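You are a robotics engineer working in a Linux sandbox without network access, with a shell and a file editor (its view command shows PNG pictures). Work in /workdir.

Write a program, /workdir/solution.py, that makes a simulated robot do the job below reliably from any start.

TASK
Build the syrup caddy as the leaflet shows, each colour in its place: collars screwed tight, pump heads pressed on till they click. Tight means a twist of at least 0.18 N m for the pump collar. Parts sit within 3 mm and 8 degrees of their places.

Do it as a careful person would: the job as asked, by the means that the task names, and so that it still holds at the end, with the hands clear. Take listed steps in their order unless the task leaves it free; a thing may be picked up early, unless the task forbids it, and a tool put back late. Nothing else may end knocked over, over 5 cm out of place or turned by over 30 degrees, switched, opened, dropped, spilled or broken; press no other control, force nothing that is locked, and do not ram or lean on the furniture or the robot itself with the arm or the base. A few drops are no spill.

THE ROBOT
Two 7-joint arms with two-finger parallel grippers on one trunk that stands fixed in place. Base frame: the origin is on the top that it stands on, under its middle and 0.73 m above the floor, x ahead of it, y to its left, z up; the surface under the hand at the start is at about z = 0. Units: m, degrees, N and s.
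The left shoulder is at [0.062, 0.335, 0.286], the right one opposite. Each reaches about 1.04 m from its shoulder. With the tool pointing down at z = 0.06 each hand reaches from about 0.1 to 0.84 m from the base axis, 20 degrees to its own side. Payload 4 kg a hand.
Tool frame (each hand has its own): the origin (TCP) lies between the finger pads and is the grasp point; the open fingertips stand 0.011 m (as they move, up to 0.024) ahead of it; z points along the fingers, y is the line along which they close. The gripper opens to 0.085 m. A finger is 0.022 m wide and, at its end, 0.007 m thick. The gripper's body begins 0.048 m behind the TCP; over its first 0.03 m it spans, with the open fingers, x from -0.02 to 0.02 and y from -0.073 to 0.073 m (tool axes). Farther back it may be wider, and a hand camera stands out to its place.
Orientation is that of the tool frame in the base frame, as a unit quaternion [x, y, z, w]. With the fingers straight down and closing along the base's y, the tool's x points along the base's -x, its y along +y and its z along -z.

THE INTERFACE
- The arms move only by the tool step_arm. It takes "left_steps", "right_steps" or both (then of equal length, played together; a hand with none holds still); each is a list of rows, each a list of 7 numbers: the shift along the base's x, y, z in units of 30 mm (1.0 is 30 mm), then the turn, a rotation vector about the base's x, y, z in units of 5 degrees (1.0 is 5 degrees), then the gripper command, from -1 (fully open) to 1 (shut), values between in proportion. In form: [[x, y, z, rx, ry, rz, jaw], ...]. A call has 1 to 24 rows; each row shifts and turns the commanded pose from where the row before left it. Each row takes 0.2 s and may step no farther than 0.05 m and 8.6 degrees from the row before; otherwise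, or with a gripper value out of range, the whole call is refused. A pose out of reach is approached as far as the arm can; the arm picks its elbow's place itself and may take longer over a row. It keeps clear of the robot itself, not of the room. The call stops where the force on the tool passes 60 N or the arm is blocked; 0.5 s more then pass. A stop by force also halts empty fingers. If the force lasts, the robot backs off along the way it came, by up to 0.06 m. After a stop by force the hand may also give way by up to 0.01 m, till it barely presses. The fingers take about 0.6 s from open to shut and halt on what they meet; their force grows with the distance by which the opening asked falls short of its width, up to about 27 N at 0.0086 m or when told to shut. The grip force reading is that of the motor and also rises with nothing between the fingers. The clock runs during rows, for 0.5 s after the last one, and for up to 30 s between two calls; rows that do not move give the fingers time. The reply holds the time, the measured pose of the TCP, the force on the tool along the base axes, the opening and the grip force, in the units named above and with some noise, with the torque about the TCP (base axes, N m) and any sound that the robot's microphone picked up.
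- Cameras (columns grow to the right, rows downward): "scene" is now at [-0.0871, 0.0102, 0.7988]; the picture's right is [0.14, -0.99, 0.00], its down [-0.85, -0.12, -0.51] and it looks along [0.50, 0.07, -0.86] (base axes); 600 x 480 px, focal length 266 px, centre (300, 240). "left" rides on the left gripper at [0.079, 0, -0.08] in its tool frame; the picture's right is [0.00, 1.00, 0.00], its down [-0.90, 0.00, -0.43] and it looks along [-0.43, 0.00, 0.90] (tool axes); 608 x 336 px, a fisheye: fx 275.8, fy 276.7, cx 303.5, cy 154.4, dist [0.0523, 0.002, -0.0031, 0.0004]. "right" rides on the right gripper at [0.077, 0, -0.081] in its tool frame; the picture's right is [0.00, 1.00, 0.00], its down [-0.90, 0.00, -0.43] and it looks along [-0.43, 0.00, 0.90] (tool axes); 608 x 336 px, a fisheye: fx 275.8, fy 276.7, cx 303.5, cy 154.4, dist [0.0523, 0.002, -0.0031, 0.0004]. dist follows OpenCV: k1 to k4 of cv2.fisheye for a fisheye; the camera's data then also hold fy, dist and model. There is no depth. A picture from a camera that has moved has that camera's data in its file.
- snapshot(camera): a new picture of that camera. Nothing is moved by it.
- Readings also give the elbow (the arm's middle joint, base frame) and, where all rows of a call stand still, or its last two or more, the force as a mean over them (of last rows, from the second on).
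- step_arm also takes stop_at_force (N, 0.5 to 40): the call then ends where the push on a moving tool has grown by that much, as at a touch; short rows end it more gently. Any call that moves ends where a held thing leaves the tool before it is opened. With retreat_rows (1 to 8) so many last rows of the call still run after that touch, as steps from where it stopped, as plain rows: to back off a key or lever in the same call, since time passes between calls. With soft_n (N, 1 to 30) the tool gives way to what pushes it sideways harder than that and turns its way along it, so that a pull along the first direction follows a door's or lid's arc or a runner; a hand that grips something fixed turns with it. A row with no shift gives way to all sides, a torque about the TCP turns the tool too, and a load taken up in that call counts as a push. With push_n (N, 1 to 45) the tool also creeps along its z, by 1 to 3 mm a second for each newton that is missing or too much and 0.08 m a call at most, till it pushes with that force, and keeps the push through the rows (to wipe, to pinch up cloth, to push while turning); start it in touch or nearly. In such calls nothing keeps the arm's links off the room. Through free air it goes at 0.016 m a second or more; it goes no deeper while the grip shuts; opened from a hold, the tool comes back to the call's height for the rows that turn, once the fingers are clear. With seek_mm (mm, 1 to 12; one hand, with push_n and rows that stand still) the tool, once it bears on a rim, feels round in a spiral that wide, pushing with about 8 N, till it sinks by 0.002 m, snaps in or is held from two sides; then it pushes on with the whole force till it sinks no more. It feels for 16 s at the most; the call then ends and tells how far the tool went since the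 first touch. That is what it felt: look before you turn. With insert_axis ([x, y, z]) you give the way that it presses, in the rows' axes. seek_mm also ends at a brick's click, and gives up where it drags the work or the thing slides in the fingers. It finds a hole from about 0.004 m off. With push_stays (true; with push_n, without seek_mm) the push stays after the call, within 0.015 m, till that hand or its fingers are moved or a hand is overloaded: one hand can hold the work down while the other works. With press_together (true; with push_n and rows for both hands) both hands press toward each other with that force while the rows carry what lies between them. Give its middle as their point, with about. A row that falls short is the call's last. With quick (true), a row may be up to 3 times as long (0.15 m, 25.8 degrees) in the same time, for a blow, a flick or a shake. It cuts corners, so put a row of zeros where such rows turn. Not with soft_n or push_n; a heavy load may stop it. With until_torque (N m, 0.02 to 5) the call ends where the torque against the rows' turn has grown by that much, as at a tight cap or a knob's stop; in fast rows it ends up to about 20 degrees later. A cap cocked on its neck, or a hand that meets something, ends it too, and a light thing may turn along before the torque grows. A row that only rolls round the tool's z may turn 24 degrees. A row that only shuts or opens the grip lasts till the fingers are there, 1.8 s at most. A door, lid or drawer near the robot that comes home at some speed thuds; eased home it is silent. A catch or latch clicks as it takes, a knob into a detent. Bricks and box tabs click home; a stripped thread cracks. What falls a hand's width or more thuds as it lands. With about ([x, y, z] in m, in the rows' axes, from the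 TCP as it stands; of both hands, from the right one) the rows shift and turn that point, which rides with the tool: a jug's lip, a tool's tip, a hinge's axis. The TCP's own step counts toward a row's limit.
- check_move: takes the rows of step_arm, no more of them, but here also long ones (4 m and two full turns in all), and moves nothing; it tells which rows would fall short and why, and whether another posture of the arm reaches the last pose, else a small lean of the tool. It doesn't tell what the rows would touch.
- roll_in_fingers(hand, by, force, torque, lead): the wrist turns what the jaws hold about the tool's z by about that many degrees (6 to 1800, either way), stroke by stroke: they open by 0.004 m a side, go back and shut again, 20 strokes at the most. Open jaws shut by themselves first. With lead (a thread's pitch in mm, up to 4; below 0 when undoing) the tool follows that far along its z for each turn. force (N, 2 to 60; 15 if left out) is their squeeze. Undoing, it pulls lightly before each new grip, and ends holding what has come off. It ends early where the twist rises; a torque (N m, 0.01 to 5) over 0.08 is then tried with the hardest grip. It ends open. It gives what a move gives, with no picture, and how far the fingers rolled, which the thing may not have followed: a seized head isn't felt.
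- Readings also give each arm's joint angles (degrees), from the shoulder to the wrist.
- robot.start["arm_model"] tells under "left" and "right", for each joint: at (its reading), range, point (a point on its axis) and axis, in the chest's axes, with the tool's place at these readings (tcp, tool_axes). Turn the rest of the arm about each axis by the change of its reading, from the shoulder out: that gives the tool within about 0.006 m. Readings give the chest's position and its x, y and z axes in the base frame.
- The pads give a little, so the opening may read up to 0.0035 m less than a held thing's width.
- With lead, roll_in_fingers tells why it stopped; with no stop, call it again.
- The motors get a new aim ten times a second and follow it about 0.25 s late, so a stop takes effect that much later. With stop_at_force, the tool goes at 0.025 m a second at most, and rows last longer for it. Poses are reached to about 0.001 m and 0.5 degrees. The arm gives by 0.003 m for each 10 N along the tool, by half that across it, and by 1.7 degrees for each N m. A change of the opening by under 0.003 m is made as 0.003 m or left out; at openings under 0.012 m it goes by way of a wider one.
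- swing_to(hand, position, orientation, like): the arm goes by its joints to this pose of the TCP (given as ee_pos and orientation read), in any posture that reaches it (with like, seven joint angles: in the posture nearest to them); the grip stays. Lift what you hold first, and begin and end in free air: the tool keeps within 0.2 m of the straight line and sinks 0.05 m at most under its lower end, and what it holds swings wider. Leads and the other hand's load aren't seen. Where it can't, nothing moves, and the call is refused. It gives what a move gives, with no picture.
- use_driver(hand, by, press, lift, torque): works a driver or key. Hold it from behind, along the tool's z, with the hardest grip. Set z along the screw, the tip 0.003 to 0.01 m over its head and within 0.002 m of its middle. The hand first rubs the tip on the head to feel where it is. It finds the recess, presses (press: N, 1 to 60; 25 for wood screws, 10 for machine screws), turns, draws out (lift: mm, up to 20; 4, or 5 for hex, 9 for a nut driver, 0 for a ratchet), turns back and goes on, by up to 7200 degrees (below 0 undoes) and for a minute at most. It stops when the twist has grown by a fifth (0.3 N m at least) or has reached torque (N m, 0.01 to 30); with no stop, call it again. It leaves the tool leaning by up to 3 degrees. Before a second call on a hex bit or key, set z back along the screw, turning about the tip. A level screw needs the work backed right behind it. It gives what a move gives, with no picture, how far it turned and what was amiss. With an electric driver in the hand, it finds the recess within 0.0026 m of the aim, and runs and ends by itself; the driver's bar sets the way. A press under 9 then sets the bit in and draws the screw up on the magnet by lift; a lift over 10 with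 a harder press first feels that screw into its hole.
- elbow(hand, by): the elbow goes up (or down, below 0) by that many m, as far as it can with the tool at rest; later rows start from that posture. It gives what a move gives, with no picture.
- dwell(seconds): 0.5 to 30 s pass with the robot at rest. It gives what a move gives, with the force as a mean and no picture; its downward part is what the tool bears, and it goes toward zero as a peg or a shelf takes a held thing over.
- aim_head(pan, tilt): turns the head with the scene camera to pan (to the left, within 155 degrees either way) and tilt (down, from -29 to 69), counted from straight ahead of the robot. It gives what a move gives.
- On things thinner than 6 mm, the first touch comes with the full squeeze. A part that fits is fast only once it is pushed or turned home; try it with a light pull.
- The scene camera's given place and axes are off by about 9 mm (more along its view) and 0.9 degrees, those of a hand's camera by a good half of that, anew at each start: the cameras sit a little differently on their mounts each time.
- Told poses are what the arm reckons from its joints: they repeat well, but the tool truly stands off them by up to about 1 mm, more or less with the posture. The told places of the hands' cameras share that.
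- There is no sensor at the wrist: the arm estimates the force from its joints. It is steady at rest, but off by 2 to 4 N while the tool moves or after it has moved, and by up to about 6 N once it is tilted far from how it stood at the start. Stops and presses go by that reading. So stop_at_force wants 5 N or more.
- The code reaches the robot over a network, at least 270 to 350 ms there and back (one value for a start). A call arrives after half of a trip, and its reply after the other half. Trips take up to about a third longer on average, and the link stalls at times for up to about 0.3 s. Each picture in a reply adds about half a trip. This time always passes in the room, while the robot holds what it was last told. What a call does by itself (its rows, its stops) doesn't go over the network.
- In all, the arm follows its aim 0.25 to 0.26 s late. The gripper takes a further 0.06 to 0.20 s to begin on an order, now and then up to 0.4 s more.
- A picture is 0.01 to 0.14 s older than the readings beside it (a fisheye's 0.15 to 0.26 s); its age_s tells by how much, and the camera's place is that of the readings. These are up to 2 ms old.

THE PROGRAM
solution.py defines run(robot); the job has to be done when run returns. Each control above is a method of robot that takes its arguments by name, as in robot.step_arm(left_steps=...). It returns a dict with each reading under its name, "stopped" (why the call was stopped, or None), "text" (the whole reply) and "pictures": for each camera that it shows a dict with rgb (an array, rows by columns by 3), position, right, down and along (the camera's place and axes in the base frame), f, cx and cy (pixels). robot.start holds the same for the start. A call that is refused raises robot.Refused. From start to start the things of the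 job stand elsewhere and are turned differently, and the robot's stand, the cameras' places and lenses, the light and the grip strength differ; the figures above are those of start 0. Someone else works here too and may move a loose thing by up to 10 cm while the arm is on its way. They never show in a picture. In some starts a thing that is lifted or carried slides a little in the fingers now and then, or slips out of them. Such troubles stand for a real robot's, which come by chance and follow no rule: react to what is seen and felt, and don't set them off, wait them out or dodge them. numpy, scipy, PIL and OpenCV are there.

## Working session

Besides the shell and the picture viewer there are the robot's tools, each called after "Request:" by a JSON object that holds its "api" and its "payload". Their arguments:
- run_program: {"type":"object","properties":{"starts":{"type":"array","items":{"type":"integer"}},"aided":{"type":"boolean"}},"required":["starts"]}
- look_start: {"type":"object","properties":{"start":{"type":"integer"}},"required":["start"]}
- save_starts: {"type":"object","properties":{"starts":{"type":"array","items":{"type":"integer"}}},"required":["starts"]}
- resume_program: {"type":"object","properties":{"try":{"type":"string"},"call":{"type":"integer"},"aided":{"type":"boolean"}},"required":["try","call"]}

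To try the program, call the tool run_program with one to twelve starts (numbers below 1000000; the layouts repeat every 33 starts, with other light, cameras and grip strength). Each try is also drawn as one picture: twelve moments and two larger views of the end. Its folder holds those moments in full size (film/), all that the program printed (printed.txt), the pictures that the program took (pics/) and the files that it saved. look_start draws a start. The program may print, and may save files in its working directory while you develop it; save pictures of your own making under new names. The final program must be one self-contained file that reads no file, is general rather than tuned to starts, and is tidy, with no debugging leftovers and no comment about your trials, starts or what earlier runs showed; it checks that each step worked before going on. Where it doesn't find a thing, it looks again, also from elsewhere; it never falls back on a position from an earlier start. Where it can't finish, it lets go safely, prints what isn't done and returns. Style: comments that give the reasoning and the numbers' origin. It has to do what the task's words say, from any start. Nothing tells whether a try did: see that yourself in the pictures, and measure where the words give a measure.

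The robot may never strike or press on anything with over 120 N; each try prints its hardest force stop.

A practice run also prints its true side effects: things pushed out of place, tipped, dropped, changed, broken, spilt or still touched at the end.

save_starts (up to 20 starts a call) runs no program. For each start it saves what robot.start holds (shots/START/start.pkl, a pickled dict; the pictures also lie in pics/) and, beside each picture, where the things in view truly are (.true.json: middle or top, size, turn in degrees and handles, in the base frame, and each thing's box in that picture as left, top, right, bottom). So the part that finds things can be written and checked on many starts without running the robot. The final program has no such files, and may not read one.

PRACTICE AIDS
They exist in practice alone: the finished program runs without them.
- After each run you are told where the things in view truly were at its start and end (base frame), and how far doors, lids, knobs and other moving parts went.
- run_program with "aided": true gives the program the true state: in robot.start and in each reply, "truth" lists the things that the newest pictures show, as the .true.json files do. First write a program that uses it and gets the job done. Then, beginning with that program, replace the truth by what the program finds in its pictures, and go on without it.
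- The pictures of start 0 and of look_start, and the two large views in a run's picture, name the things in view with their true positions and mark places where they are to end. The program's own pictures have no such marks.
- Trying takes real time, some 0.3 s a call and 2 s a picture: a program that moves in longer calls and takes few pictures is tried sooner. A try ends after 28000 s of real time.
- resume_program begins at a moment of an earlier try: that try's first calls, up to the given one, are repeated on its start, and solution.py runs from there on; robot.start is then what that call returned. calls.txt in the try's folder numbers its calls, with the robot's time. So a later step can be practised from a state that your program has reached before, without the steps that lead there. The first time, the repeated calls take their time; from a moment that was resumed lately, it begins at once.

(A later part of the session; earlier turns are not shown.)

```bash
cd /workdir && cat src/p5_arm.py
```

```text
# ---------------------------------------------------------------------------------------- the arms

MIDDLE = np.array([0.36, 0, 0.36])      # in the air between the arms, where both are at ease


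class Chain:
    """An arm's kinematics, in radians. Its joints turn about z and y by turns when it points straight up."""

    def __init__(self, model, chest):
        self.at = np.radians(model['at'])
        self.limits = np.radians(model['range']).T
        self.points, self.axes = carry(chest, np.array(model['point'])), unit(np.array(model['axis']) @ chest[:3, :3].T)
        tool = shift(*model['tcp'])
        tool[:3, :3] = Rotation.from_matrix(np.transpose(model['tool_axes'])).as_matrix()
        self.tool = chest @ tool
        (self.raised,), (points,), (axes,) = self.forward(np.zeros((1, 7)))
        self.shoulder, self.signs = points[1], np.rint(axes.sum(1))
        self.lengths = np.diff(np.r_[points[1::2, 2], self.raised[2, 3]])      # upper arm, forearm, wrist to TCP

    def forward(self, joints):
        """For rows of joint angles: the tool's poses, and a point on each joint's axis with that axis."""
        pose, points, axes = np.tile(np.eye(4), (len(joints), 1, 1)), [], []
        for point, axis, angles in zip(self.points, self.axes, (joints - self.at).T):
            points.append(pose[:, :3, :3] @ point + pose[:, :3, 3])
            axes.append(pose[:, :3, :3] @ axis)
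            pose[:, :3, :3] = pose[:, :3, :3] @ Rotation.from_rotvec(angles[:, None] * axis).as_matrix()
            pose[:, :3, 3] = points[-1] - pose[:, :3, :3] @ point
        return pose @ self.tool, np.stack(points, 1), np.stack(axes, 1)

    def solve(self, tools):
        """Joint angles for tool poses, with the elbow on top, and by how many degrees they stay within their range."""
        upper, fore, hand = self.lengths
        x, y, z = (tools[:, :3, 3] - hand * tools[:, :3, 2] - self.shoulder).T
        bend = np.arccos(np.clip((x * x + y * y + z * z - upper ** 2 - fore ** 2) / (2 * upper * fore), -1, 1))
        pan, lift = np.arctan2(y, x), np.arctan2(np.hypot(x, y), z) - np.arctan2(fore * np.sin(bend), upper + fore * np.cos(bend))
        forearm = Rotation.from_euler('ZY', np.c_[pan, lift + bend]).as_matrix()
        wrist = np.swapaxes(forearm, 1, 2) @ tools[:, :3, :3] @ self.raised[:3, :3].T
        way = np.where(wrist[:, 0, 2] < -0.4 * np.abs(wrist[:, 1, 2]), -1, 1)   # keeps the forearm's roll small
        joints = self.signs * np.c_[pan, lift, 0 * pan, bend, np.arctan2(way * wrist[:, 1, 2], way * wrist[:, 0, 2]),
                                    way * np.arccos(wrist[:, 2, 2].clip(-1, 1)), np.arctan2(way * wrist[:, 2, 1], -way * wrist[:, 2, 0])]
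        for _ in range(4):      # the links' small sideways offsets are left to Newton's method
            reached, points, axes = self.forward(joints)
            error = np.c_[tools[:, :3, 3] - reached[:, :3, 3],
                          cross(reached[:, :3, :3].swapaxes(1, 2), tools[:, :3, :3].swapaxes(1, 2)).sum(1) / 2]
            rates = np.concatenate([cross(axes, reached[:, None, :3, 3] - points), axes], 2)
            rates[:, 2] = 0
            joints = joints + (rates @ np.linalg.solve(rates.swapaxes(1, 2) @ rates + 1e-5 * np.eye(6), error[..., None]))[..., 0]
        # The robot shifts its elbow when a joint nears an end; a straight wrist or elbow makes it swing too.
        room = np.c_[joints - self.limits[0], self.limits[1] - joints, np.abs(joints[:, [3, 5]]) - 0.15].min(1)
        return joints, np.where(norm(error) < MM, np.degrees(room), -90)

    def balls(self, joints):
        """The tool's poses, and balls that fill the arm from the middle of the upper arm to the hand."""
        tools, points, _ = self.forward(joints)
        knots = [points[:, 2], points[:, 3], points[:, 5], tools[:, :3, 3] - 0.18 * tools[:, :3, 2]]
        centres = np.concatenate([np.linspace(a, b, count, axis=1) for a, b, count in zip(knots, knots[1:], (4, 8, 4))], 1)
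        return tools, np.concatenate([centres, np.full((*centres.shape[:2], 1), 0.05)], 2)


def carry_balls(poses, balls):
    return np.concatenate([carry(poses, balls[..., :3]), np.broadcast_to(balls[..., 3:], (len(poses), balls.shape[-2], 1))], 2)


def rod(start, end, width):
    """An obstacle in the shape of a round bar; the width is in mm."""
    return Thing('robot', pose=shift(*start) @ inverse(resting(end - start)),
                 shape=[Prism(-width / 2, norm(end - start) / MM + width / 2, width)])


class Arm:
    """One arm with its hand and camera, and the calls that move it."""

    def __init__(self, name, robot, readings, world):
        self.name, self.robot, self.readings, self.world = name, robot, readings, world
        chest = shift(*readings['chest position'])
        chest[:3, :3] = np.transpose(readings['chest axes'])
        self.chain = Chain(readings['arm_model'][name], chest)
        self.side = np.sign(self.chain.shoulder[1])
        self.park = tool_pose(0.35, 0.31 * self.side, 0.66, 180, -35)      # so high that the other arm can work under it
        self.parked = self.outline(self.chain.solve(self.park[None])[0][0])
        self.camera = Camera()
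        self.other = None
        self.jaw = -1.0
        self.held = self.grasp = self.width = None      # the part in the hand, the tool's pose in its frame, its width
        self.mishaps = 0                                # how often something went wrong with this grasp

    @property
    def tool(self):
        pose = shift(*self.readings[f'{self.name}_ee_pos'])
        pose[:3, :3] = Rotation.from_quat(self.readings[f'{self.name}_orientation']).as_matrix()
        return pose

    @property
    def joints(self):
        return np.radians(self.readings[f'{self.name}_joint angles'])

    @property
    def opening(self):
        return self.readings[f'{self.name}_grip_width']

    def outline(self, joints):
        """The arm and hand in a posture, as obstacles for the other arm."""
        (tool,), (points,), _ = self.chain.forward(joints[None])
        hand = Thing('robot', pose=tool, shape=[Prism(-90, 24, 44, 150), Prism(-180, -75, 160, 100, x=20)])
        knots = [points[1], points[3], points[5], tool[:3, 3] - 0.18 * tool[:3, 2]]
        return [rod(a, b, 105) for a, b in zip(knots, knots[1:])] + [hand]

    def load(self):
        """Balls in the tool's frame that stand for the hand and for what it holds."""
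        balls = hand_balls(self.opening)
        if self.held is None:
            return balls
        corners = carry(inverse(self.grasp), self.held.corners[::3])
        return np.r_[balls, np.c_[corners, np.full(len(corners), 2 * MM)]]

    def call(self, control, **arguments):
        """Runs a control and keeps its readings. Raises if the part in the hand got lost meanwhile."""
        try:
            reply = getattr(self.robot, control)(**arguments)
        except self.robot.Refused as refusal:
            raise Trouble(f'{control} was refused: {refusal}') from None
        self.readings.update(reply)
        if self.held is not None:
            part = self.held
            part.pose = self.tool @ inverse(self.grasp)
            if self.opening < 0.15 * self.width or 'left the' in (reply['stopped'] or ''):
                self.held, part.sure, part.since = None, False, len(self.world.views)
                raise Trouble(f'the {part} slipped out of the fingers')
            if self.opening < self.width - 5 * MM:
                self.width = self.opening
                raise Trouble(f'the {part} slid to a narrower place in the fingers')
        return reply

    def rows(self, target, step):
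        start = self.tool
        move = target[:3, 3] - start[:3, 3]
        spin = Rotation.from_matrix(target[:3, :3] @ start[:3, :3].T).as_rotvec(degrees=True)
        count = int(max(norm(move) / step, norm(spin) / 6)) + 1
        return [np.r_[move / count / 0.03, spin / count / 5, self.jaw].tolist()] * count

    def line(self, target, step=0.04, **options):
        """Moves the tool in a straight line, `step` a row. Returns the last reply."""
        rows = self.rows(target, step)
        for first in range(0, len(rows), 24):
            reply = self.call('step_arm', **{f'{self.name}_steps': rows[first:first + 24]}, **options)
            if reply['stopped']:
                break
        return reply

    def go(self, target, within=0.5 * MM, **options):
        """A straight move that has to arrive. Rows count from the last aim, so a second try takes out what is left."""
        for _ in range(3):
            if norm(target[:3, 3] - self.tool[:3, 3]) < within and np.abs(target - self.tool).max() < max(0.006, 5 * within):
                return
            stopped = self.line(target, **options)['stopped']
            if stopped:
                raise Trouble(f'the {self.name} hand was stopped: {stopped}')
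        if norm(target[:3, 3] - self.tool[:3, 3]) > within + 2 * MM:
            raise FellShort(f"the {self.name} hand doesn't get to its place")

    def grip(self, opening):
        self.jaw = float(np.clip(1 - 2 * opening / 0.085, -1, 1))
        self.call('step_arm', **{f'{self.name}_steps': [[0, 0, 0, 0, 0, 0, self.jaw]]})

    def make_ready(self, opening):
        """Sets the fingers for the next grasp. Before they narrow, they are lifted from whatever they let go."""
        if opening < self.opening - 2 * MM:
            self.rise()
        self.grip(opening)

    def feel_in(self, force, spiral):
        """Feels in a spiral so many mm wide for the hole that the held part has missed, and pushes it in."""
        return self.call('step_arm', **{f'{self.name}_steps': [[0, 0, 0, 0, 0, 0, self.jaw]] * 2},
                         push_n=force, seek_mm=spiral, insert_axis=[0, 0, -1])

    def swing(self, joints):
        (tool,), _, _ = self.chain.forward(joints[None])
        stopped = self.call('swing_to', hand=self.name, position=tool[:3, 3].tolist(), like=np.degrees(joints).tolist(),
                            orientation=Rotation.from_matrix(tool[:3, :3]).as_quat().tolist())['stopped']
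        if stopped:
            raise Trouble(f'the {self.name} arm was stopped: {stopped}')

    def sweep(self, start, end, obstacles):
        """How far the arm and its load keep from everything along a swing; nothing where the tool would sag."""
        joints = np.linspace(start, end, int(np.degrees(np.abs(end - start).max()) / 3) + 3)
        tools, links = self.chain.balls(joints)
        sag = min(tools[0, 2, 3], tools[-1, 2, 3]) - tools[:, 2, 3].min()
        gaps = self.world.clearance(np.concatenate([links, carry_balls(tools, self.load())], 1), obstacles)
        return gaps if sag < 0.04 else gaps - 1

    def travel(self, target):
        """Swings the tool to a pose in free air, by way of another posture if the direct way is barred.

        The way keeps 20 mm from everything, or at least nearly as far as its two ends are.
        """
        (end,), (room,) = self.chain.solve(target[None])
        if room < 0:
            raise Trouble(f"the {self.name} arm can't reach there")
        if np.degrees(np.abs(end - self.joints).max()) < 1:
            return
        obstacles = [thing for thing in self.world.things if thing is not self.held] + self.other.outline(self.other.joints)
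        random, refusals = np.random.default_rng(0), 0
        for spread in np.r_[0, np.linspace(0.1, 0.8, 200)]:
            start = self.joints
            via = (start + end) / 2 + spread * random.normal(size=7) * (1, 0.7, 0, 0.7, 0.3, 0.5, 1)
            legs = [end] if spread == 0 else [via.clip(self.chain.limits[0] + 0.1, self.chain.limits[1] - 0.1), end]
            gaps = np.concatenate([self.sweep(a, b, obstacles) for a, b in zip([start] + legs, legs)])
            if gaps.min() > max(-0.5, min(0.02, gaps[0] - 2 * MM, gaps[-1] - 2 * MM)):
                try:
                    for joints in legs:
                        self.swing(joints)
                    return
                except Trouble as trouble:
                    refusals += 1
                    if 'refused' not in str(trouble) or refusals > 4:
                        raise
        raise Trouble(f'no free way for the {self.name} arm')

    def raised(self, tools, balls=None):
        """The tool's poses lifted till the hand and its load pass over all that stands on the top."""
        balls = carry_balls(tools.reshape(-1, 4, 4), self.load() if balls is None else balls)
        lift = (self.world.skyline(self.held) - (balls[..., 2] - balls[..., 3]).min(1)).clip(0)
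        return moved(tools, np.outer(lift, UP).reshape(tools.shape[:-2] + (3,)))

    def rise(self, step=0.04):
        """Lifts the hand over everything. Where the robot's own body bars the way, it also moves toward the middle."""
        try:
            self.go(self.raised(self.tool), within=10 * MM, step=step)
        except FellShort:
            aside = 0.05 * unit((MIDDLE - self.tool[:3, 3]) * (1, 1, 0))
            self.go(moved(self.raised(self.tool), aside), within=10 * MM, step=0.006, stop_at_force=12)

    def rest(self):
        if np.abs(self.tool - self.park).max() > 0.03:
            self.rise()
            self.travel(self.park)

    def look(self):
        """Takes a picture. A fisheye's picture is up to 0.26 s old, less than the pause that ends each move."""
        picture = self.robot.snapshot(camera=self.name)['pictures'][self.name]
        view = View(len(self.world.views), picture, self.camera, self.tool, self.opening)
        self.world.views.append(view)
        return view
```

```bash
cd /workdir && cat src/p7_job.py
```

```text
# ----------------------------------------------------------------------------------------- the job

# The left hand's survey poses (x, y, z, yaw, pitch); the right hand takes their mirror images. They cover its
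# half of the top from several sides, and most of them show the leaflet, whose print the calibration feeds on.
SURVEY = [(0.42, 0.06, 0.24, -10, 22), (0.40, 0.10, 0.27, 0, 0), (0.33, 0.03, 0.23, -15, -12),
          (0.42, 0.29, 0.30, 10, 0), (0.45, 0.00, 0.26, 55, 10), (0.33, 0.22, 0.29, 95, 0),
          (0.36, 0.30, 0.29, 170, 0), (0.30, 0.08, 0.27, -170, 0), (0.42, 0.20, 0.27, -65, 5)]

# How far each kind goes into or over its counterpart (mm), and how far above that it stops for a picture:
# high enough for the camera to see past it.
DEPTH = {'bottle': 32, 'pump': 96, 'collar': 46, 'head': 10, 'plate': 9}
HOVER = {'bottle': 15, 'pump': 15, 'collar': 35, 'head': 35, 'plate': 20}
# The push that it gets (N), and how far above its place it may stop (mm): its own weight then takes it home.
PUSH = {'bottle': 15, 'pump': 8, 'collar': 8, 'head': 20, 'plate': 8}
SHORT = {'bottle': 15, 'pump': 15, 'collar': 4, 'head': 7, 'plate': 3.5}
UNSEEN = 7 * MM         # a slide along the fingers up to this long looks much like none
THREAD = 9 * MM         # three turns of 3 mm
LOOSE = {'collar': THREAD, 'head': 6 * MM}      # how much higher these sit till they are made fast
TIGHT = 0.28            # N m: the 0.18 that is asked for and a margin for the wrist's estimate

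# Slack of a held part along the tool's axes. One picture tells depth and lean poorly, and the grasp tells them well.
AS_GRASPED = (1.5, 1, 0.7, 1, 1.5, 4)
SLID = (3, 0.7, 4, 1.5, 10, 8)      # the pads leave a part free in their own plane,
ROCKED = (3, 1.5, 4, 4, 8, 6)       # and a bottle can also rock on its round shoulder


def nearest_alike(kind, pose, former):
    """Of the poses that the part's symmetry makes alike, the one nearest to a former pose."""
    between = pose[:3, :3].T @ former[:3, :3]
    angle = np.degrees(np.arctan2(between[1, 0] - between[0, 1], between[0, 0] + between[1, 1]))
    step = 360 / SYMMETRY[kind] if SYMMETRY[kind] < 24 else 0.01
    return pose @ turn('z', step * round(angle / step))


class Job:
    def __init__(self, robot):
        self.world, readings = World(), dict(robot.start)
        self.arms = left, right = [Arm(name, robot, readings, self.world) for name in ('left', 'right')]
        left.other, right.other = right, left
        self.planner = Planner(self.world, self.arms)
        self.parts = []
        # The robot's own fixed parts: the two shoulder columns and the scene camera's pole between them.
        self.world.things += [rod(arm.chain.shoulder * (1, 1, 0), arm.chain.shoulder, 100) for arm in self.arms]
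        self.world.things.append(rod(np.zeros(3), np.array([-0.06, 0, 0.9]), 100))

    # ------------------------------------------------------------------------------------ finding

    def survey(self, arm):
        arm.other.rest()
        arm.rise()
        views = []
        for x, y, z, yaw, pitch in SURVEY:
            arm.travel(arm.raised(tool_pose(x, y * arm.side, z, yaw * arm.side, pitch)))
            views.append(self.look(arm))
        return views

    def learn_room(self):
        world = self.world
        world.read_leaflet(np.concatenate([calibrate(self.survey(arm)) for arm in self.arms]))
        world.map_room()
        world.caddy = Thing('caddy', 'metal')
        self.parts = [Thing(kind, {'pump': 'white', 'collar': 'black'}.get(kind, colour), seat=seat_of(kind, place))
                      for kind in SEATS for place, colour in enumerate(world.order)]
        # The big things come first, so that it is known what they hide.
        for thing in [world.caddy] + sorted(self.parts, key=lambda part: ('bottle', 'pump', 'head', 'plate', 'collar').index(part.kind)):
            thing.sure = self.recognise(thing) > 0.45
            if thing.pose is not None and in_holder(thing, thing.pose):
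                world.things.append(Thing(HOLDERS[thing.kind], 'grey', upright(thing.pose)))
        self.find_missing()

    def recognise(self, thing, anyhow=False, near=None):
        """Gives the thing the pose that best fits the pictures since it last moved; returns how well it fits."""
        world = self.world
        if thing in world.things:
            world.things.remove(thing)
        views = world.views[thing.since:]
        found = [world.find_caddy(thing, views) if thing is world.caddy else world.find_part(thing, views, anyhow, near)]
        if thing.pose is not None and thing is not world.caddy:
            # A part that has slipped may have dropped back into its holder, or into its place.
            feet = world.empty_holders(thing) + [moved(world.caddy.pose @ thing.seat, LOOSE.get(thing.kind, 0.0) * UP)]
            found += [world.fit_standing(thing, foot, views) for foot in feet if norm((foot - thing.pose)[:2, 3]) < 0.06]
            found.append(world.doubted(thing, *world.refit(thing, views), views))
        pose, share = max(found, key=lambda one: one[1])
        if pose is not None:
            self.place(thing, pose)
            world.things.append(thing)
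        return share

    def place(self, thing, pose):
        """Notes a new pose. What is built into the caddy goes with it."""
        if thing is self.world.caddy and thing.pose is not None:
            for part in self.parts:
                if part.built:
                    part.pose = pose @ inverse(thing.pose) @ part.pose
        thing.pose = pose

    def lose(self, thing):
        thing.sure, thing.since = False, len(self.world.views)

    def look(self, arm):
        """Takes a picture, and notes loose parts that are no longer where it should show them."""
        view = arm.look()
        if arm.held is not None:
            view.cover(arm.held)
        for part in self.parts:
            if part.sure and not part.built and part.kind != 'pump' and not self.holder_of(part) and view.number > part.found + 2:
                probes = carry(part.pose, np.concatenate([part.middle + out * (part.corners - part.middle) for out in (0.5, 0.85)]))
                pixels = view.project(probes)
                shown = (view.read(view.clear, pixels) > 0) & ~self.world.screens(part).hide(probes, view.eye)
                if norm(part.centre - view.eye) < 0.35 and shown.mean() > 0.7 and view.read(view.mask(part.colour), pixels[shown]).mean() < 15:
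                    part.sure, part.since = False, view.number
        return view

    def holder_of(self, part):
        return next((arm for arm in self.arms if arm.held is part), None)

    def lookers(self, y):
        """The arms to look with, the nearer first. An arm with a load looks itself rather than wait high up."""
        return [arm for arm in self.arms if arm.held is not None] or sorted(self.arms, key=lambda arm: -arm.side * y)

    def look_at(self, spot):
        """Three pictures of a spot from as different sides as can be reached."""
        world = self.world
        for arm in self.lookers(spot[1]):
            tools = np.array([tool_pose(0, 0, 0, yaw, pitch) for yaw in range(0, 360, 20) for pitch in (-20, 0, 15, 30)])
            # This ray, in the tool's frame, passes well above the fingertips in the picture.
            eye, ray = np.array([0.079, 0, -0.08]), tools[:, :3, :3] @ np.array([-0.25, 0, 0.97])
            tools = moved(tools, spot - 0.22 * ray - carry(tools, eye[None])[:, 0])
            tools = moved(tools, ray * ((arm.raised(tools) - tools)[:, 2, 3] / ray[:, 2])[:, None])
            joints, room = arm.chain.solve(tools)
            balls = np.concatenate([arm.chain.balls(joints)[1], carry_balls(tools, arm.load())], 1)
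            obstacles = [thing for thing in world.things if thing is not arm.held] + arm.other.parked
            screens = Screens([thing for thing in world.things if thing.distance(spot) > 0.02])
            eyes = carry(tools, eye[None])[:, 0]
            worth = np.array([-9.0 if screens.hide(spot[None], one)[0] else -2 * norm(one - spot) for one in eyes])
            worth[(room < 5) | (world.clearance(balls, obstacles) < 0.02)] = -9
            if np.sum(worth > -9) < 3:
                continue
            arm.other.rest()
            arm.rise()
            earlier = [spot - view.eye for view in world.views[-3:] if norm(spot - view.eye) < 0.35] or [-UP]
            for _ in range(3):
                novelty = np.min([angle_between(ray, one) for one in earlier], 0).clip(None, 50) / 40
                best = np.argmax(worth + novelty - 0.1 * np.abs(joints - arm.joints).max(1))
                arm.travel(tools[best])
                self.look(arm)
                earlier.append(ray[best])
                worth[best] = -9
            return

    def find(self, thing):
        """Looks for a thing where it is thought to be, then all over the top, and last wherever it seems to be."""
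        share, last = 0.0, None if thing.pose is None else thing.centre
        for count, surveyor in enumerate([None, None, *self.lookers(0 if thing.pose is None else thing.pose[1, 3]), None]):
            if surveyor:
                self.survey(surveyor)
                self.recognise(thing)
            if thing.pose is not None:
                spot = thing.centre * (1, 1, 0) + min(thing.centre[2], 0.04) * UP
                self.look_at(spot)
                share = self.recognise(thing, True, last if count < 2 else None)
                if share > (0.3 if thing.kind == 'plate' else 0.4) and norm((thing.centre - spot)[:2]) < 0.08:
                    break
        thing.sure = share > 0.3
        if not thing.sure:
            raise Trouble(f"the {thing} can't be found")
        thing.found = len(self.world.views)

    def find_missing(self):
        for thing in [self.world.caddy] + self.parts:
            if not thing.sure:
                self.find(thing)

    def confirm(self, part, view):
        """Refines a part's pose with a close picture. False if it isn't there."""
        world = self.world
        screens = world.screens(part)
        if in_holder(part, part.pose):
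            pose, _ = world.fit_standing(part, upright(part.pose), world.views[part.since:])
            pose, share = fit(part, pose, [view], screens, (3, 3, 0.3, 0.5, 0.5, 4), (5, 3, 2, 2))
        else:
            seen, share = fit(part, part.pose, [view], screens, (5, 5, 1, 3, 3, 10))
            if share < 0.2 or norm(carry(seen, part.middle) - part.centre) > 10 * MM:
                return False
            views = world.views[part.since:]
            pose, _ = max(world.fit_at(part, part.centre, views), world.refit(part, views), key=lambda one: one[1])
            # The other pictures settle how it rests; this one shares the hand's own error and settles where.
            pose, share = fit(part, pose, [view], screens, (3, 3, 0.3, 0.5, 0.5, 5), (3, 3, 2, 2))
        if share > 0.2:
            part.pose = nearest_alike(part.kind, pose, part.pose)
        return share > 0.2

    def measure_held(self, arm):
        """Takes a picture and finds from it how the part sits in the fingers, where it may have slid or swung."""
        part, view, bare = arm.held, arm.look(), Screens([])
        pose, share = fit(part, part.pose, [view], bare, AS_GRASPED, (8, 5, 3, 2, 2), arm.tool)
        slack = ROCKED if part.kind == 'bottle' else SLID
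        other, better = search(part, part.pose, view, bare, slack, arm.tool)
        if better < 0.5 or share < 0.35:
            pads = shift(z=0.01)
            starts = [moved(arm.tool @ pads @ turn('y', swung) @ inverse(pads) @ inverse(arm.grasp), -slid * UP)
                      for slid in (0, 0.007, 0.014, 0.021) for swung in (-30, -16, -8, 0, 8, 16, 30)]
            other, better = max([(other, better)] + [search(part, start, view, bare, slack, arm.tool, 2) for start in starts],
                                key=lambda one: one[1])
        # Even on a part that hasn't moved the free fit gains up to 0.3, by drifting up to 5 mm along the line of sight.
        distance, angle = apart(nearest_alike(part.kind, other, pose), pose)
        if better > max(share + 0.2, 0.45 if share > 0.15 else 0) and (share < 0.3 or distance > UNSEEN or angle > 9):
            pose, share = other, better
        if part.kind == 'head' and share > 0.3:     # a finger may have pushed the spout aside
            pose, share = fit(part, turned_to_spout(part.placed(pose), [view], bare), [view], bare, (0.3, 0.3, 0.3, 0.3, 0.3, 4), (3, 2), arm.tool)
        if share > 0.15:
            part.pose, arm.grasp = pose, inverse(pose) @ arm.tool
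        view.cover(part)
        return view

    def measure_seat(self, part, view):
        """The pose that the part is to take, from a close picture of what it goes into or onto."""
        world, caddy = self.world, self.world.caddy
        screens = world.screens(caddy, part)
        pose, share = fit(caddy, caddy.pose, [view], screens, (3, 3, 0.3, 0.1, 0.1, 1.5), (5, 3, 2, 1.5, 1.5))
        if share > 0.22 and norm((pose - caddy.pose)[:3, 3]) < 6 * MM:
            self.place(caddy, moved(pose, (caddy.pose - pose)[2, 3] * UP))      # it can only slide
        elif view.number > caddy.found + 3:     # if it has only just been found, this picture merely shows too little of it
            self.lose(caddy)
            raise Trouble("the caddy isn't where it was")
        goal = caddy.pose @ part.seat
        # A bottle has a millimetre of play in its socket, and a pump as much in the neck: follow them upward.
        for kind in {'pump': ['bottle'], 'collar': ['bottle', 'pump'], 'head': ['collar', 'pump']}.get(part.kind, ()):
            below = self.part_at(kind, part)
            shown = Thing('stem', 'white') if kind == 'pump' else below
            start = moved(caddy.pose @ below.seat, (goal - caddy.pose @ part.seat)[:3, 3])
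            pose, share = fit(shown, start, [view], world.screens(below, part), (1, 1, 0.3, 0.5, 0.5, 1), (3, 3, 2, 2))
            if share > 0.25:
                goal[:2, 3] = carry(pose, shown.corners[-1, 2] * UP)[:2]
            elif kind == 'bottle' and part.kind == 'pump' and share < 0.2:
                below.built = False
                self.lose(below)
                raise Trouble(f"the {below} isn't in its socket")
        return goal

    def part_at(self, kind, neighbour):
        """The part of that kind that belongs to the same bottle."""
        return next(part for part in self.parts if part.kind == kind and part.seat[0, 3] == neighbour.seat[0, 3])

    # ----------------------------------------------------------------------------------- handling

    def fly_to(self, arm, tool):
        """Brings the hand to free air above a pose."""
        arm.other.rest()
        if norm((tool - arm.tool)[:2, 3]) > 0.01 or apart(tool, arm.tool)[1] > 10:
            arm.rise()
            arm.travel(arm.raised(tool))

    def come_over(self, arm, tool):
        """Brings the hand down to a pose from above, feeling for anything that isn't expected there."""
< truncated lines 258-305 >
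....kind, (-4, 3))
            if not max(grasp.width + least * MM, MM) < arm.opening < grasp.width + most * MM:
                raise Trouble(f"the fingers didn't close on the {part} as they should")
        except Trouble:
            arm.grip(grasp.width + GAP)
            arm.go(start, within=10 * MM, step=0.015)
            raise
        # The pads have centred the part; along them it is still where it was seen.
        off = carry(inverse(tool), arm.tool[:3, 3]) * (1, 0, 1)
        arm.held, arm.grasp, arm.width, arm.mishaps, part.sure = part, grasp.pose @ shift(*off), arm.opening, 0, True

    def let_go(self, arm):
        part, arm.held = arm.held, None
        self.lose(part)
        arm.grip(max(arm.width, 6 * MM) + GAP)
        arm.go(arm.tool @ shift(z=-BACK), within=5 * MM, step=0.015)
        part.sure = True

    def hover(self, arm, pose):
        """Brings the held part to a pose and returns a picture from there. If it has slid, that is put right first."""
        for _ in range(3):
            self.come_over(arm, pose @ arm.grasp)
            view = self.measure_held(arm)
            distance, angle = apart(arm.held.pose, pose)
            if distance < 6 * MM and angle < 6:
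                break
        return view

    def lower(self, arm, pose, depth, force):
        """Lowers the held part over the last `depth` to a pose, or till it touches."""
        tool = pose @ arm.grasp
        arm.go(moved(tool, (depth + 6 * MM) * UP), within=MM, step=0.006, stop_at_force=12)
        # A push on a chamfer shifts the part toward the hole, so the next one may get further.
        for _ in range(3):
            before = arm.tool[2, 3]
            stopped = arm.line(moved(tool, -3 * MM * UP), step=0.0025, stop_at_force=force)['stopped']
            if not stopped or before - arm.tool[2, 3] < MM or (arm.tool - tool)[2, 3] < 4 * MM:
                break

    def insert(self, arm, pose, building):
        """Puts the held part into or onto its counterpart and lets go. After a miss it feels round, then looks again."""
        part = arm.held
        depth, short = DEPTH[part.kind] * MM, SHORT[part.kind] * MM
        rest = THREAD * UP * (part.kind == 'collar')
        for spiral in (4, 6):
            view = self.hover(arm, moved(pose, rest + (depth + HOVER[part.kind] * MM) * UP))
            if building:
                pose = nearest_alike(part.kind, self.measure_seat(part, view), pose)
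            aim = moved(pose, rest)
            self.lower(arm, aim, depth, 6 if part.kind == 'head' else PUSH[part.kind])
            felt = False
            if part.kind == 'head' or (part.pose - aim)[2, 3] > short:
                reply = arm.feel_in(PUSH[part.kind], spiral)
                part.fast, felt = 'snap' in str(reply.get('heard')), 'sank' in (reply['stopped'] or '')
            # Where the hand felt it go in, the part may be as much lower as it can slide in the fingers unseen.
            if part.fast or (part.pose - aim)[2, 3] < short + UNSEEN * felt or part.kind == 'head' and self.sticks(arm):
                self.let_go(arm)
                part.pose = aim
                return
            arm.go(moved(aim @ arm.grasp, (depth + 8 * MM) * UP), within=10 * MM, step=0.006)
        arm.mishaps += 1
        if building:
            self.lose(self.world.caddy)
        raise Trouble(f"the {part} doesn't go in")

    def sticks(self, arm):
        """Whether a head that stopped high is on its stem all the same. If so, the bottle follows a short lift."""
        start, lift = arm.tool, (DEPTH['head'] + 2) * MM * UP
        arm.go(moved(start, lift), within=2 * MM, step=0.003)
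        view = arm.look()
        view.cover(arm.held)
        below = [self.part_at(kind, arm.held) for kind in ('bottle', 'collar')]
        screens = self.world.screens(arm.held, self.part_at('pump', arm.held), *below)
        stayed, rose = (sum(fit(part, moved(part.pose, by), [view], screens, (1, 1, 1, 1, 1, 1), (3, 3, 2, 2))[1] for part in below)
                        for by in (0 * lift, lift))
        if rose > stayed:
            arm.line(start, step=0.002, stop_at_force=8)
        return rose > stayed

    def press_head(self, arm, head):
        """Presses a head that sits loose on its stem with the shut fingertips, which can't slide as a grip does."""
        tools = spins(head.pose, 24) @ tool_pose(0, 0, 0.023 + 0.024)       # the head's height and the fingertips' reach
        tool = tools[self.planner.rate(arm, head, moved(tools, 0.01 * UP), np.zeros(len(tools))).argmin()]
        arm.make_ready(0)
        self.come_over(arm, moved(tool, 0.02 * UP))
        reply = arm.line(moved(tool, -0.014 * UP), step=0.002, stop_at_force=34)
        head.fast = 'snap' in str(reply.get('heard'))
        # The snap may have gone unheard; but a head that bears this push at its place is on.
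        head.fast |= bool(reply['stopped']) and (arm.tool - tool)[2, 3] < 2.5 * MM
        arm.go(moved(tool, BACK * UP), within=5 * MM, step=0.015)
        if not head.fast:
            raise Trouble(f"the {head} doesn't snap on")

    def tighten(self, arm, collar):
        """Rolls the collar down its thread till the wrist feels the twist."""
        tools = spins(collar.pose, 24) @ grasps_of('collar')[0].pose
        joints, room = arm.chain.solve(tools)
        tool = tools[np.argmin(np.abs(joints[:, 6]) + 9 * (room < 5))]      # each stroke turns the wrist by 120 degrees
        arm.make_ready(36 * MM + GAP)
        self.come_over(arm, tool @ shift(z=-BACK))
        view = self.look(arm)
        pose, share = fit(collar, collar.pose, [view], self.world.screens(collar), (2, 2, 1, 1, 1, 1), (5, 3, 2, 2))
        if share < 0.2:
            collar.sure = False
            raise Trouble("the collar isn't on its neck")
        tool[:2, 3] = pose[:2, 3]
        arm.go(tool @ shift(z=-BACK), within=MM)
        arm.go(tool, within=MM, step=0.004, stop_at_force=9)
        rolled = 0.0
        while rolled < 2200 and not collar.fast:
            reply = arm.call('roll_in_fingers', hand=arm.name, by=1200, force=20, torque=TIGHT, lead=3)
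            rolled, collar.fast = rolled + max(reply['fingers rolled'], 100), 'torque' in (reply['stopped'] or '')
        self.lose(collar)
        arm.go(arm.tool @ shift(z=-BACK), within=5 * MM, step=0.015)
        if not collar.fast:
            raise Trouble("the collar doesn't get tight")
        collar.pose, collar.sure = self.world.caddy.pose @ collar.seat, True

    def set_down(self, arm, pose):
        part = arm.held
        if in_holder(part, pose):
            self.insert(arm, pose, False)
        else:
            self.hover(arm, moved(pose, 0.03 * UP))
            self.lower(arm, pose, 4 * MM, 6)
            if (part.pose - pose)[2, 3] > 8 * MM:
                raise Trouble(f'something is in the way of the {part}')
            self.let_go(arm)
            part.pose = pose
        self.look(arm)

    def get_rid(self, arm):
        """Frees the hand: on a stage if that can be done, else by laying the part down however it is held."""
        part = arm.held
        try:
            arm.rise()
            self.measure_held(arm)
            self.set_down(arm, self.planner.to_go_on(arm, afresh=True)[1])
        except Trouble:
            if arm.held is not None:
                tool = self.planner.to_be_rid(arm)
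                self.come_over(arm, moved(tool, 0.04 * UP))
                arm.line(moved(tool, -0.01 * UP), step=0.0025, stop_at_force=7)
                self.let_go(arm)
                part.sure = False

    def hand_over(self, giver, grasp):
        part, taker = giver.held, giver.other
        pose = self.planner.meeting(giver, grasp)
        taker.rest()
        giver.rise()
        giver.travel(pose @ giver.grasp)
        self.measure_held(giver)
        tool = part.pose @ grasp.pose
        taker.make_ready(grasp.width + GAP)
        taker.travel(tool @ shift(z=-1.5 * BACK))
        self.take(taker, part, grasp, tool)
        self.let_go(giver)
        giver.go(giver.tool @ shift(z=-0.5 * BACK), within=10 * MM)
        giver.rest()
        self.measure_held(taker)

    def is_at_place(self, part, high=0.0):
        """Whether the part is in or on its counterpart, or up to `high` above that.

        There it is held to a millimetre or so; the 5 mm and 10 degrees only allow for the pictures' error.
        """
        goal = self.world.caddy.pose @ part.seat
        goal = moved(goal, np.clip((part.pose - goal)[2, 3], 0, high) * UP)
        distance, angle = apart(nearest_alike('collar' if part.kind == 'head' else part.kind, part.pose, goal), goal)
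        return distance < 5 * MM and angle < 10 and not self.holder_of(part)

    def bring(self, part):
        """Takes the part and gets it to its place, if need be by way of a stage or of the other hand."""
        for _ in range(5):
            arm = self.holder_of(part) or self.pick(part)
            self.find_missing()
            way, target = self.planner.to_go_on(arm)
            if way == 'build':
                self.insert(arm, target, True)
                return arm
            (self.hand_over if way == 'pass' else self.set_down)(arm, target)
        raise Trouble(f"the {part} doesn't get to its place")

    def check(self, part, view):
        """Measures a part that has been let go at its place."""
        before = self.world.caddy.pose
        self.measure_seat(part, view)
        if not part.built:      # it may have dragged the caddy along
            part.pose = self.world.caddy.pose @ inverse(before) @ part.pose
        if part.kind == 'head':
            part.pose = turned_to_spout(part, self.world.views[part.since:], self.world.screens(part))
        shown = Thing('pump', 'white', shape=part.shape[3:]) if part.kind == 'pump' else part
        pose, share = fit(shown, part.pose, [view], self.world.screens(part), (2, 2, 1, 2, 2, 6), (5, 3, 2, 2))
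        if share > 0.2:
            part.pose = pose
        if share < 0.2 or not self.is_at_place(part, 0.0 if part.fast else LOOSE.get(part.kind, 0.0)):
            part.sure = False
            raise Trouble(f"the {part} doesn't seem to sit right")

    def aim_spout(self, arm, head):
        """Turns a head on its stem till the spout points over the slot."""
        goal = self.world.caddy.pose @ head.seat
        goal[:3, 3] = head.pose[:3, 3]
        grasps = [grasp for grasp in grasps_of('head') if grasp.style[:2] == (0, 0)]
        costs = sum(self.planner.rate(arm, head, pose @ np.array([grasp.pose for grasp in grasps]), np.full(len(grasps), 28 * MM))
                    for pose in (head.pose, goal))
        grasp = grasps[np.argmin(costs + [grasp.cost for grasp in grasps])]
        arm.make_ready(grasp.width + GAP)
        self.come_over(arm, head.pose @ grasp.pose @ shift(z=-BACK))
        self.take(arm, head, grasp, head.pose @ grasp.pose)
        try:
            arm.go(goal @ grasp.pose)
        finally:
            self.let_go(arm)

    def build_in(self, part):
        """Goes on from wherever the part is now."""
        self.find_missing()
        arm = self.lookers(self.world.caddy.pose[1, 3])[0]
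        if not self.is_at_place(part, LOOSE.get(part.kind, 0.0)):
            arm = self.bring(part)
            self.check(part, self.look(arm))
        part.fast &= self.is_at_place(part)
        if part.kind in LOOSE and not part.fast:
            (self.tighten if part.kind == 'collar' else self.press_head)(arm, part)
            self.check(part, self.look(arm))
        if part.kind == 'head' and apart(part.pose, self.world.caddy.pose @ part.seat)[1] > 5:
            self.aim_spout(arm, part)
            self.check(part, self.look(arm))
            return
        part.built = True

    def review(self):
        """Looks at the finished caddy from three sides; a part that doesn't show at its place counts as not built."""
        world, first = self.world, len(self.world.views)
        self.look_at(world.caddy.pose[:3, 3] + 0.07 * UP)
        views = world.views[first:]
        for part in self.parts if views else ():
            if part.kind != 'pump':     # little shows of a pump, but its head sits on it
                share = max(fit(part, part.pose, [view], world.screens(part), (3, 3, 1, 1, 1, 3), (5, 3, 2, 2))[1] for view in views)
                if share < 0.15:
                    part.built, part.sure, part.since = False, False, first
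                elif part.kind == 'head':
                    part.pose = turned_to_spout(part, views, world.screens(part))
                    part.built = apart(part.pose, world.caddy.pose @ part.seat)[1] < 7

    def build(self):
        """The leaflet's steps in their order. Within a step the order is free, so a part that is hemmed in can wait."""
        self.learn_room()
        # The middle comes last: while its slot is empty, a plate can pass through it from one arm to the other.
        queue = [self.parts[first + place] for first in range(0, len(self.parts), 3) for place in (2, 0, 1)]
        tries, reviewed = dict.fromkeys(queue, 0), False
        while not (reviewed and all(part.built for part in queue)):
            waiting = [part for part in queue if not part.built]
            part = waiting[0] if waiting else None
            if part is not None:
                tries[part] += 1
            try:
                for arm in self.arms:
                    if arm.held is not None and (arm.held is not part or arm.mishaps > 1):
                        self.get_rid(arm)
                if part is None:
                    reviewed = True
                    self.review()
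                else:
                    self.build_in(part)
            except Trouble as trouble:
                print(f'Trying again: {trouble}.')
                for arm in self.arms:
                    arm.mishaps += 1
                if isinstance(trouble, NoWay) and part is not None and not self.holder_of(part):
                    queue.sort(key=lambda other: (list(SEATS).index(other.kind), other is part))
                    part.sure, self.planner.bold = False, tries[part] > 1
            if part is not None and not part.built and tries[part] > 9:
                raise Trouble(f"the {part} couldn't be built in")
            self.planner.bold &= part is not None and not part.built

    def clear_hands(self):
        for arm in sorted(self.arms, key=lambda arm: arm.held is None):
            try:
                if arm.held is not None:
                    self.get_rid(arm)
                arm.rest()
            except Trouble as trouble:
                print(f'While clearing the hands: {trouble}.')


def run(robot):
    job = Job(robot)
    try:
        job.build()
        print('The caddy is built.')
    except Trouble as trouble:
        print(f'Stopped: {trouble}. Not done:', ', '.join(str(part) for part in job.parts if not part.built) or 'anything')
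    job.clear_hands()
```

```bash
cd /workdir && sed -n 255,308p src/p7_job.py; cat dev/L; cat dev/hooks.py
```

```text
    def come_over(self, arm, tool):
        """Brings the hand down to a pose from above, feeling for anything that isn't expected there."""
        self.fly_to(arm, tool)
        arm.go(tool, within=3 * MM, step=0.006, stop_at_force=12)

    def pick(self, part):
        for _ in range(6):
            self.find_missing()
            arm, grasp = self.planner.to_pick(part)
            planned = part.pose
            arm.make_ready(grasp.width + GAP)
            # Someone may have moved things meanwhile: look before going down among them, and again from near by.
            self.fly_to(arm, planned @ grasp.pose @ shift(z=-BACK))
            self.look(arm)
            if not all(other.sure for other in self.parts):
                continue
            self.come_over(arm, planned @ grasp.pose @ shift(z=-BACK))
            view = self.look(arm)
            if not self.confirm(part, view):
                part.sure, part.since = False, view.number
                self.planner.failed.append(planned @ grasp.pose)
                continue
            part.sure, tool = True, part.pose @ grasp.pose
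            if apart(part.pose, planned)[1] > 12 or not all(other.sure for other in self.parts) \
                    or self.planner.rate(arm, part, tool[None], np.array([grasp.width]), measured=True)[0] == np.inf:
                continue
            for holder in self.world.things:
                if holder.kind == HOLDERS.get(part.kind) and norm((holder.pose - part.pose)[:3, 3]) < 0.01:
                    holder.pose = upright(part.pose)
            self.planner.failed.append(tool)
            self.lose(part)
            arm.go(tool @ shift(z=-BACK), within=1.5 * MM)
            self.take(arm, part, grasp, tool)
            self.planner.failed.pop()
            arm.rise(0.02)
            self.measure_held(arm)
            return arm
        raise Trouble(f"the {part} doesn't keep still for a grasp")

    def take(self, arm, part, grasp, tool):
        """Goes in along the fingers and shuts them. If that doesn't work, it comes out the same way."""
        start = arm.tool
        try:
            arm.go(tool, within=MM, step=0.004, stop_at_force=9)
            if grasp.feel:
                arm.grip(grasp.width + 7 * MM)
                arm.line(tool @ shift(z=grasp.feel), step=0.001, stop_at_force=5)
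            arm.grip(0)
            # The pads give by up to 3.5 mm. A bottle is 4 mm narrower below its shoulder, a slanting plate wider.
            least, most = {'bottle': (-8, 3), 'plate': (-4, 5)}.get(part.kind, (-4, 3))
            if not max(grasp.width + least * MM, MM) < arm.opening < grasp.width + most * MM:
                raise Trouble(f"the fingers didn't close on the {part} as they should")
        except Trouble:
#!/bin/sh
# L run from to [grep -v pattern]
awk -v a=$2 -v b=$3 '$1>=a && $1<=b' /workdir/runs/$1/log.txt | grep -Ev "${4:-ZZZ}" | sed -E "s/\{'(left|right)_steps': /{/; s/'stop_at_force'/sf/; s/ q \[[^]]*\]//; s/stopped in row ([0-9]+) \((left|right) hand\): the force on the tool changed by as much as asked.*/TOUCH\1/; s/^ *([0-9]+)\.[0-9] +[0-9]+ +/\1 /; s/step_arm/st/; s/swing_to/sw/; s/ \{\}//" | cut -c1-${W:-200}


# ---- development hooks (not part of the final program) ----
import builtins, pickle, time, traceback, sys, os
cv2.setNumThreads(1)
_log = open('log.txt', 'w'); _J = []; _truths = []; _truth = {}
def log(*a): builtins.print('%6.1f %5.0f' % (_J[0].arms[0].readings['time'] if _J else 0, time.process_time()), *a, file=_log, flush=True)
def print(*a): log('PRINT', *a); builtins.print(*[str(x)[:90] for x in a])
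def P(T): return '[%.1f %.1f %.1f|t%.1f y%.1f]' % (*(T[:3, 3] * 1000), tilt_of(T), yaw_of(T))
def _f(x):
    if isinstance(x, np.ndarray): return P(x) if x.shape == (4, 4) else str(np.round(x, 4)) if x.size < 8 else '<arr>'
    if isinstance(x, dict): return ' | '.join(l for l in x.get('text', '').split('\n') if not l.startswith(('left_', 'right_', 'time', 'chest', 'head pan')))[:330]
    if isinstance(x, Arm): return x.name
    if isinstance(x, Thing): return str(x)
    if isinstance(x, View): return 'v%d' % x.number
    if isinstance(x, Grasp): return 'G%s' % (x.style,)
    if isinstance(x, (tuple, list)): return '(' + ' '.join(_f(y) for y in x[:6]) + ')'
    if isinstance(x, float): return '%.4g' % x
    return str(x)
def _wrap(cls, name, after=None, enter=False):
    old = getattr(cls, name)
    def new(self, *a, **k):
        if enter: log('>', name, _f(a))
        try: r = old(self, *a, **k)
        except Trouble as e: log('!', name, _f(a), e); raise
        if not enter or after: log('=', name, _f(a), '->', _f(r), after(self, r, *a) if after else '')
        return r
    setattr(cls, name, new)
_NAMES = {'bottle': 'bottle', 'pump': 'syrup pump', 'collar': 'collar', 'head': 'pump head', 'plate': 'name plate', 'caddy': 'caddy'}
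def _err(t):
    c = [x for x in _truth.get('t') or [] if _NAMES[t.kind] in x['name'] and (t.kind not in ('bottle', 'plate') or t.colour in x['name'])]
    if t.pose is None: return 'none'
    if not c: return P(t.pose)
    m = carry(t.pose, np.array([.013, 0, .0115])) if t.kind == 'head' else t.centre
    x = min(c, key=lambda x: norm(m - x['centre']))
    return '%s ERR%s true t%s y%s' % (P(t.pose), ((m - x['centre']) * 1000).round(1), x['tilt'], x['yaw'])
_call = Arm.call; _n = [0]
def call(self, control, **k):
    try: return _call(self, control, **k)
    finally:
        r = self.readings; h = self.name; _n[0] += 1
        log('  ', _n[0], control, h[0], {a: (len(b) if 'steps' in a else b) for a, b in k.items() if a not in ('hand', 'position', 'orientation', 'like')}, P(self.tool), 'F', r[h + '_contact_force'], 'w', r[h + '_grip_width'],
            'q', np.round(r[h + '_joint angles']).astype(int).tolist(), r.get('stopped') or '', *[(a, r.pop(a)) for a in ('heard', 'fingers rolled', 'strokes') if a in r])
Arm.call = call
class _Spy:
    def __init__(s, r): s._r = r
    def __getattr__(s, a): return getattr(s._r, a)
    def snapshot(s, **k):
        r = s._r.snapshot(**k); _n[0] += 1; t = r.get('truth'); _truth['t'] = t['things'] if isinstance(t, dict) else t; _truths.append(_truth['t']); return r
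_fit = fit
def fit(thing, pose, views, *a, **k):
    r = _fit(thing, pose, views, *a, **k)
    if len(views) == 1 and not _quiet and sys._getframe(1).f_code.co_name in ('confirm', 'measure_held', 'measure_seat', 'check', 'tighten', 'review'): _note('fit', thing, views[0], pose, r, a[1:])
    return r
def _note(w, thing, v, pose, r, a): log('    ' + w, thing, _f(v), P(pose), '->', P(r[0]), 'share %.2f' % r[1]); _fits.append((v.number, thing.kind, thing.colour, pose, r[0], r[1], a))
_search = search; _quiet = []
def search(thing, pose, view, *a):
    _quiet.append(1); r = _search(thing, pose, view, *a); _quiet.pop()
    if len(a) < 4: _note('search', thing, view, pose, r, a[1:])
    return r
_fits = []
_wrap(Job, 'recognise', lambda s, r, t, *_: _err(t)); _wrap(Job, 'confirm', lambda s, r, t, v: _err(t))
_wrap(Job, 'measure_held', lambda s, r, a: _err(a.held) + ' inhand ' + P(inverse(a.grasp))); _wrap(Job, 'measure_seat', lambda s, r, p, v: 'caddy ' + _err(s.world.caddy))
_wrap(Job, 'lower', lambda s, r, a, p, *_: 'high %.1f' % ((a.held.pose - p)[2, 3] * 1000)); _wrap(Arm, 'feel_in', lambda s, r, *_: ''); _wrap(Planner, 'to_pick'); _wrap(Planner, 'to_go_on'); _wrap(Job, 'check', lambda s, r, p, v: _err(p))
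for _m in ('find', 'look_at', 'survey', 'build_in', 'set_down', 'hand_over', 'tighten', 'insert', 'press_head', 'get_rid', 'review', 'aim_spout'): _wrap(Job, _m, enter=True)
_init = Job.__init__
def init(self, robot): _init(self, robot); _J.append(self)
Job.__init__ = init
_cks = []
def _state(j):
    w = j.world
    T = [(t.kind, t.colour, t.pose, None if t.kind in SHAPES else [p.__dict__ for p in t.shape], t.seat, t.built, t.fast, t.sure, t.since, j.parts.index(t) if t in j.parts else -1) for t in w.things]
    return dict(call=_n[0], time=j.arms[0].readings['time'], things=T, walls=w.walls, order=w.order, n=len(w.views), jaws=[a.jaw for a in j.arms],
                readings={k: v for k, v in j.arms[0].readings.items() if k not in ('pictures', 'truth')})
_bi = Job.build_in
def build_in(self, part):
    if all(a.held is None for a in self.arms): _cks.append(_state(self)); log('CK', len(_cks) - 1, 'call', _n[0])
    return _bi(self, part)
Job.build_in = build_in
def restore(j, D, k):
    c = D['cks'][k]; w = j.world; w.things[:] = []; parts = {}
    for kind, colour, pose, shape, seat, built, fast, sure, since, i in c['things']:
        if shape:
            prisms = [Prism.__new__(Prism) for _ in shape]
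            for p, d in zip(prisms, shape): p.__dict__ = d
        t = Thing(kind, colour, pose, prisms if shape else None, seat, built, fast, sure, since); w.things.append(t)
        if i >= 0: parts[i] = t
        if kind in ('caddy', 'leaflet'): setattr(w, kind, t)
    j.parts = [parts[i] for i in sorted(parts)]; w.walls, w.order, w.floor, w.bumps = c['walls'], c['order'], D['floor'], D['bumps']
    j.arms[0].readings.update(c['readings']); _n[0] = c['call']
    for a, jaw, d in zip(j.arms, c['jaws'], (D['views'][0], D['views'][len(SURVEY)])): a.jaw, a.camera.mount, a.camera.white = jaw, d['mount'], d['white']
    for i, d in enumerate(D['views'][:c['n']]):
        v = View.__new__(View); v.__dict__.update({k: d[k] for k in ('rgb', 'tool', 'opening', 'focal', 'middle', 'series', 'told')}, number=i, _clear=None, _masks={})
        v.camera = j.arms[not np.array_equal(d['mount'], j.arms[0].camera.mount)].camera; w.views.append(v); _truths.append(D['truths'][i])
RESUME = None
def dump():
    w = _J[0].world
    V = [dict(rgb=v.rgb, tool=v.tool, opening=v.opening, focal=v.focal, middle=v.middle, series=v.series, told=v.told, mount=v.camera.mount, white=v.camera.white) for v in w.views]
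    pickle.dump(dict(views=V, fits=_fits, truths=_truths, things=[(t.kind, t.colour, t.pose) for t in w.things], walls=w.walls, floor=w.floor, bumps=w.bumps, cks=_cks), open('dump.pkl', 'wb'))
_run = run
def run(robot):
    spy = _Spy(robot)
    if RESUME:
        D = pickle.load(open('/workdir/runs/%s/dump.pkl' % RESUME[0], 'rb')); spy.start = D['cks'][RESUME[1]]['readings']
        Job.learn_room = lambda j: restore(j, D, RESUME[1])
    try: _run(spy)
    except Exception: log(traceback.format_exc()); builtins.print('CRASH', traceback.format_exc()[-300:])
    finally: log('end'); dump()
_wrap(Job, 'sticks')
```

```bash
cd /workdir && grep -n "PRINT\|DROP" runs/018_start80/log.txt | cut -c1-200 | head -30
```

```text
161: 333.6    73 PRINT Trying again: the left hand was stopped: stopped in row 4 (left hand): the force on the tool changed by as much as was asked; the commanded pose now lies on the row's line, as f
177: 352.4    87 PRINT Trying again: the left hand was stopped: stopped in row 3 (left hand): the force on the tool changed by as much as was asked; the commanded pose now lies on the row's line, as f
303: 568.4   120 PRINT Trying again: the white pump slipped out of the fingers.
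362: 812.4   193 PRINT Trying again: the white pump can't be found.
417:1105.0   292 PRINT Trying again: the white pump can't be found.
427:1128.9   295 PRINT Trying again: no free way for the right arm.
435:1128.9   297 PRINT Trying again: no free way for the right arm.
443:1128.9   299 PRINT Trying again: no free way for the right arm.
451:1128.9   301 PRINT Trying again: no free way for the right arm.
459:1128.9   302 PRINT Trying again: no free way for the right arm.
467:1128.9   305 PRINT Trying again: no free way for the right arm.
475:1128.9   307 PRINT Trying again: no free way for the right arm.
476:1128.9   307 PRINT Stopped: the white pump couldn't be built in. Not done: white pump, white pump, black collar, black collar, black collar, lime head, mango head, ginger head, lime plate, mango p
```

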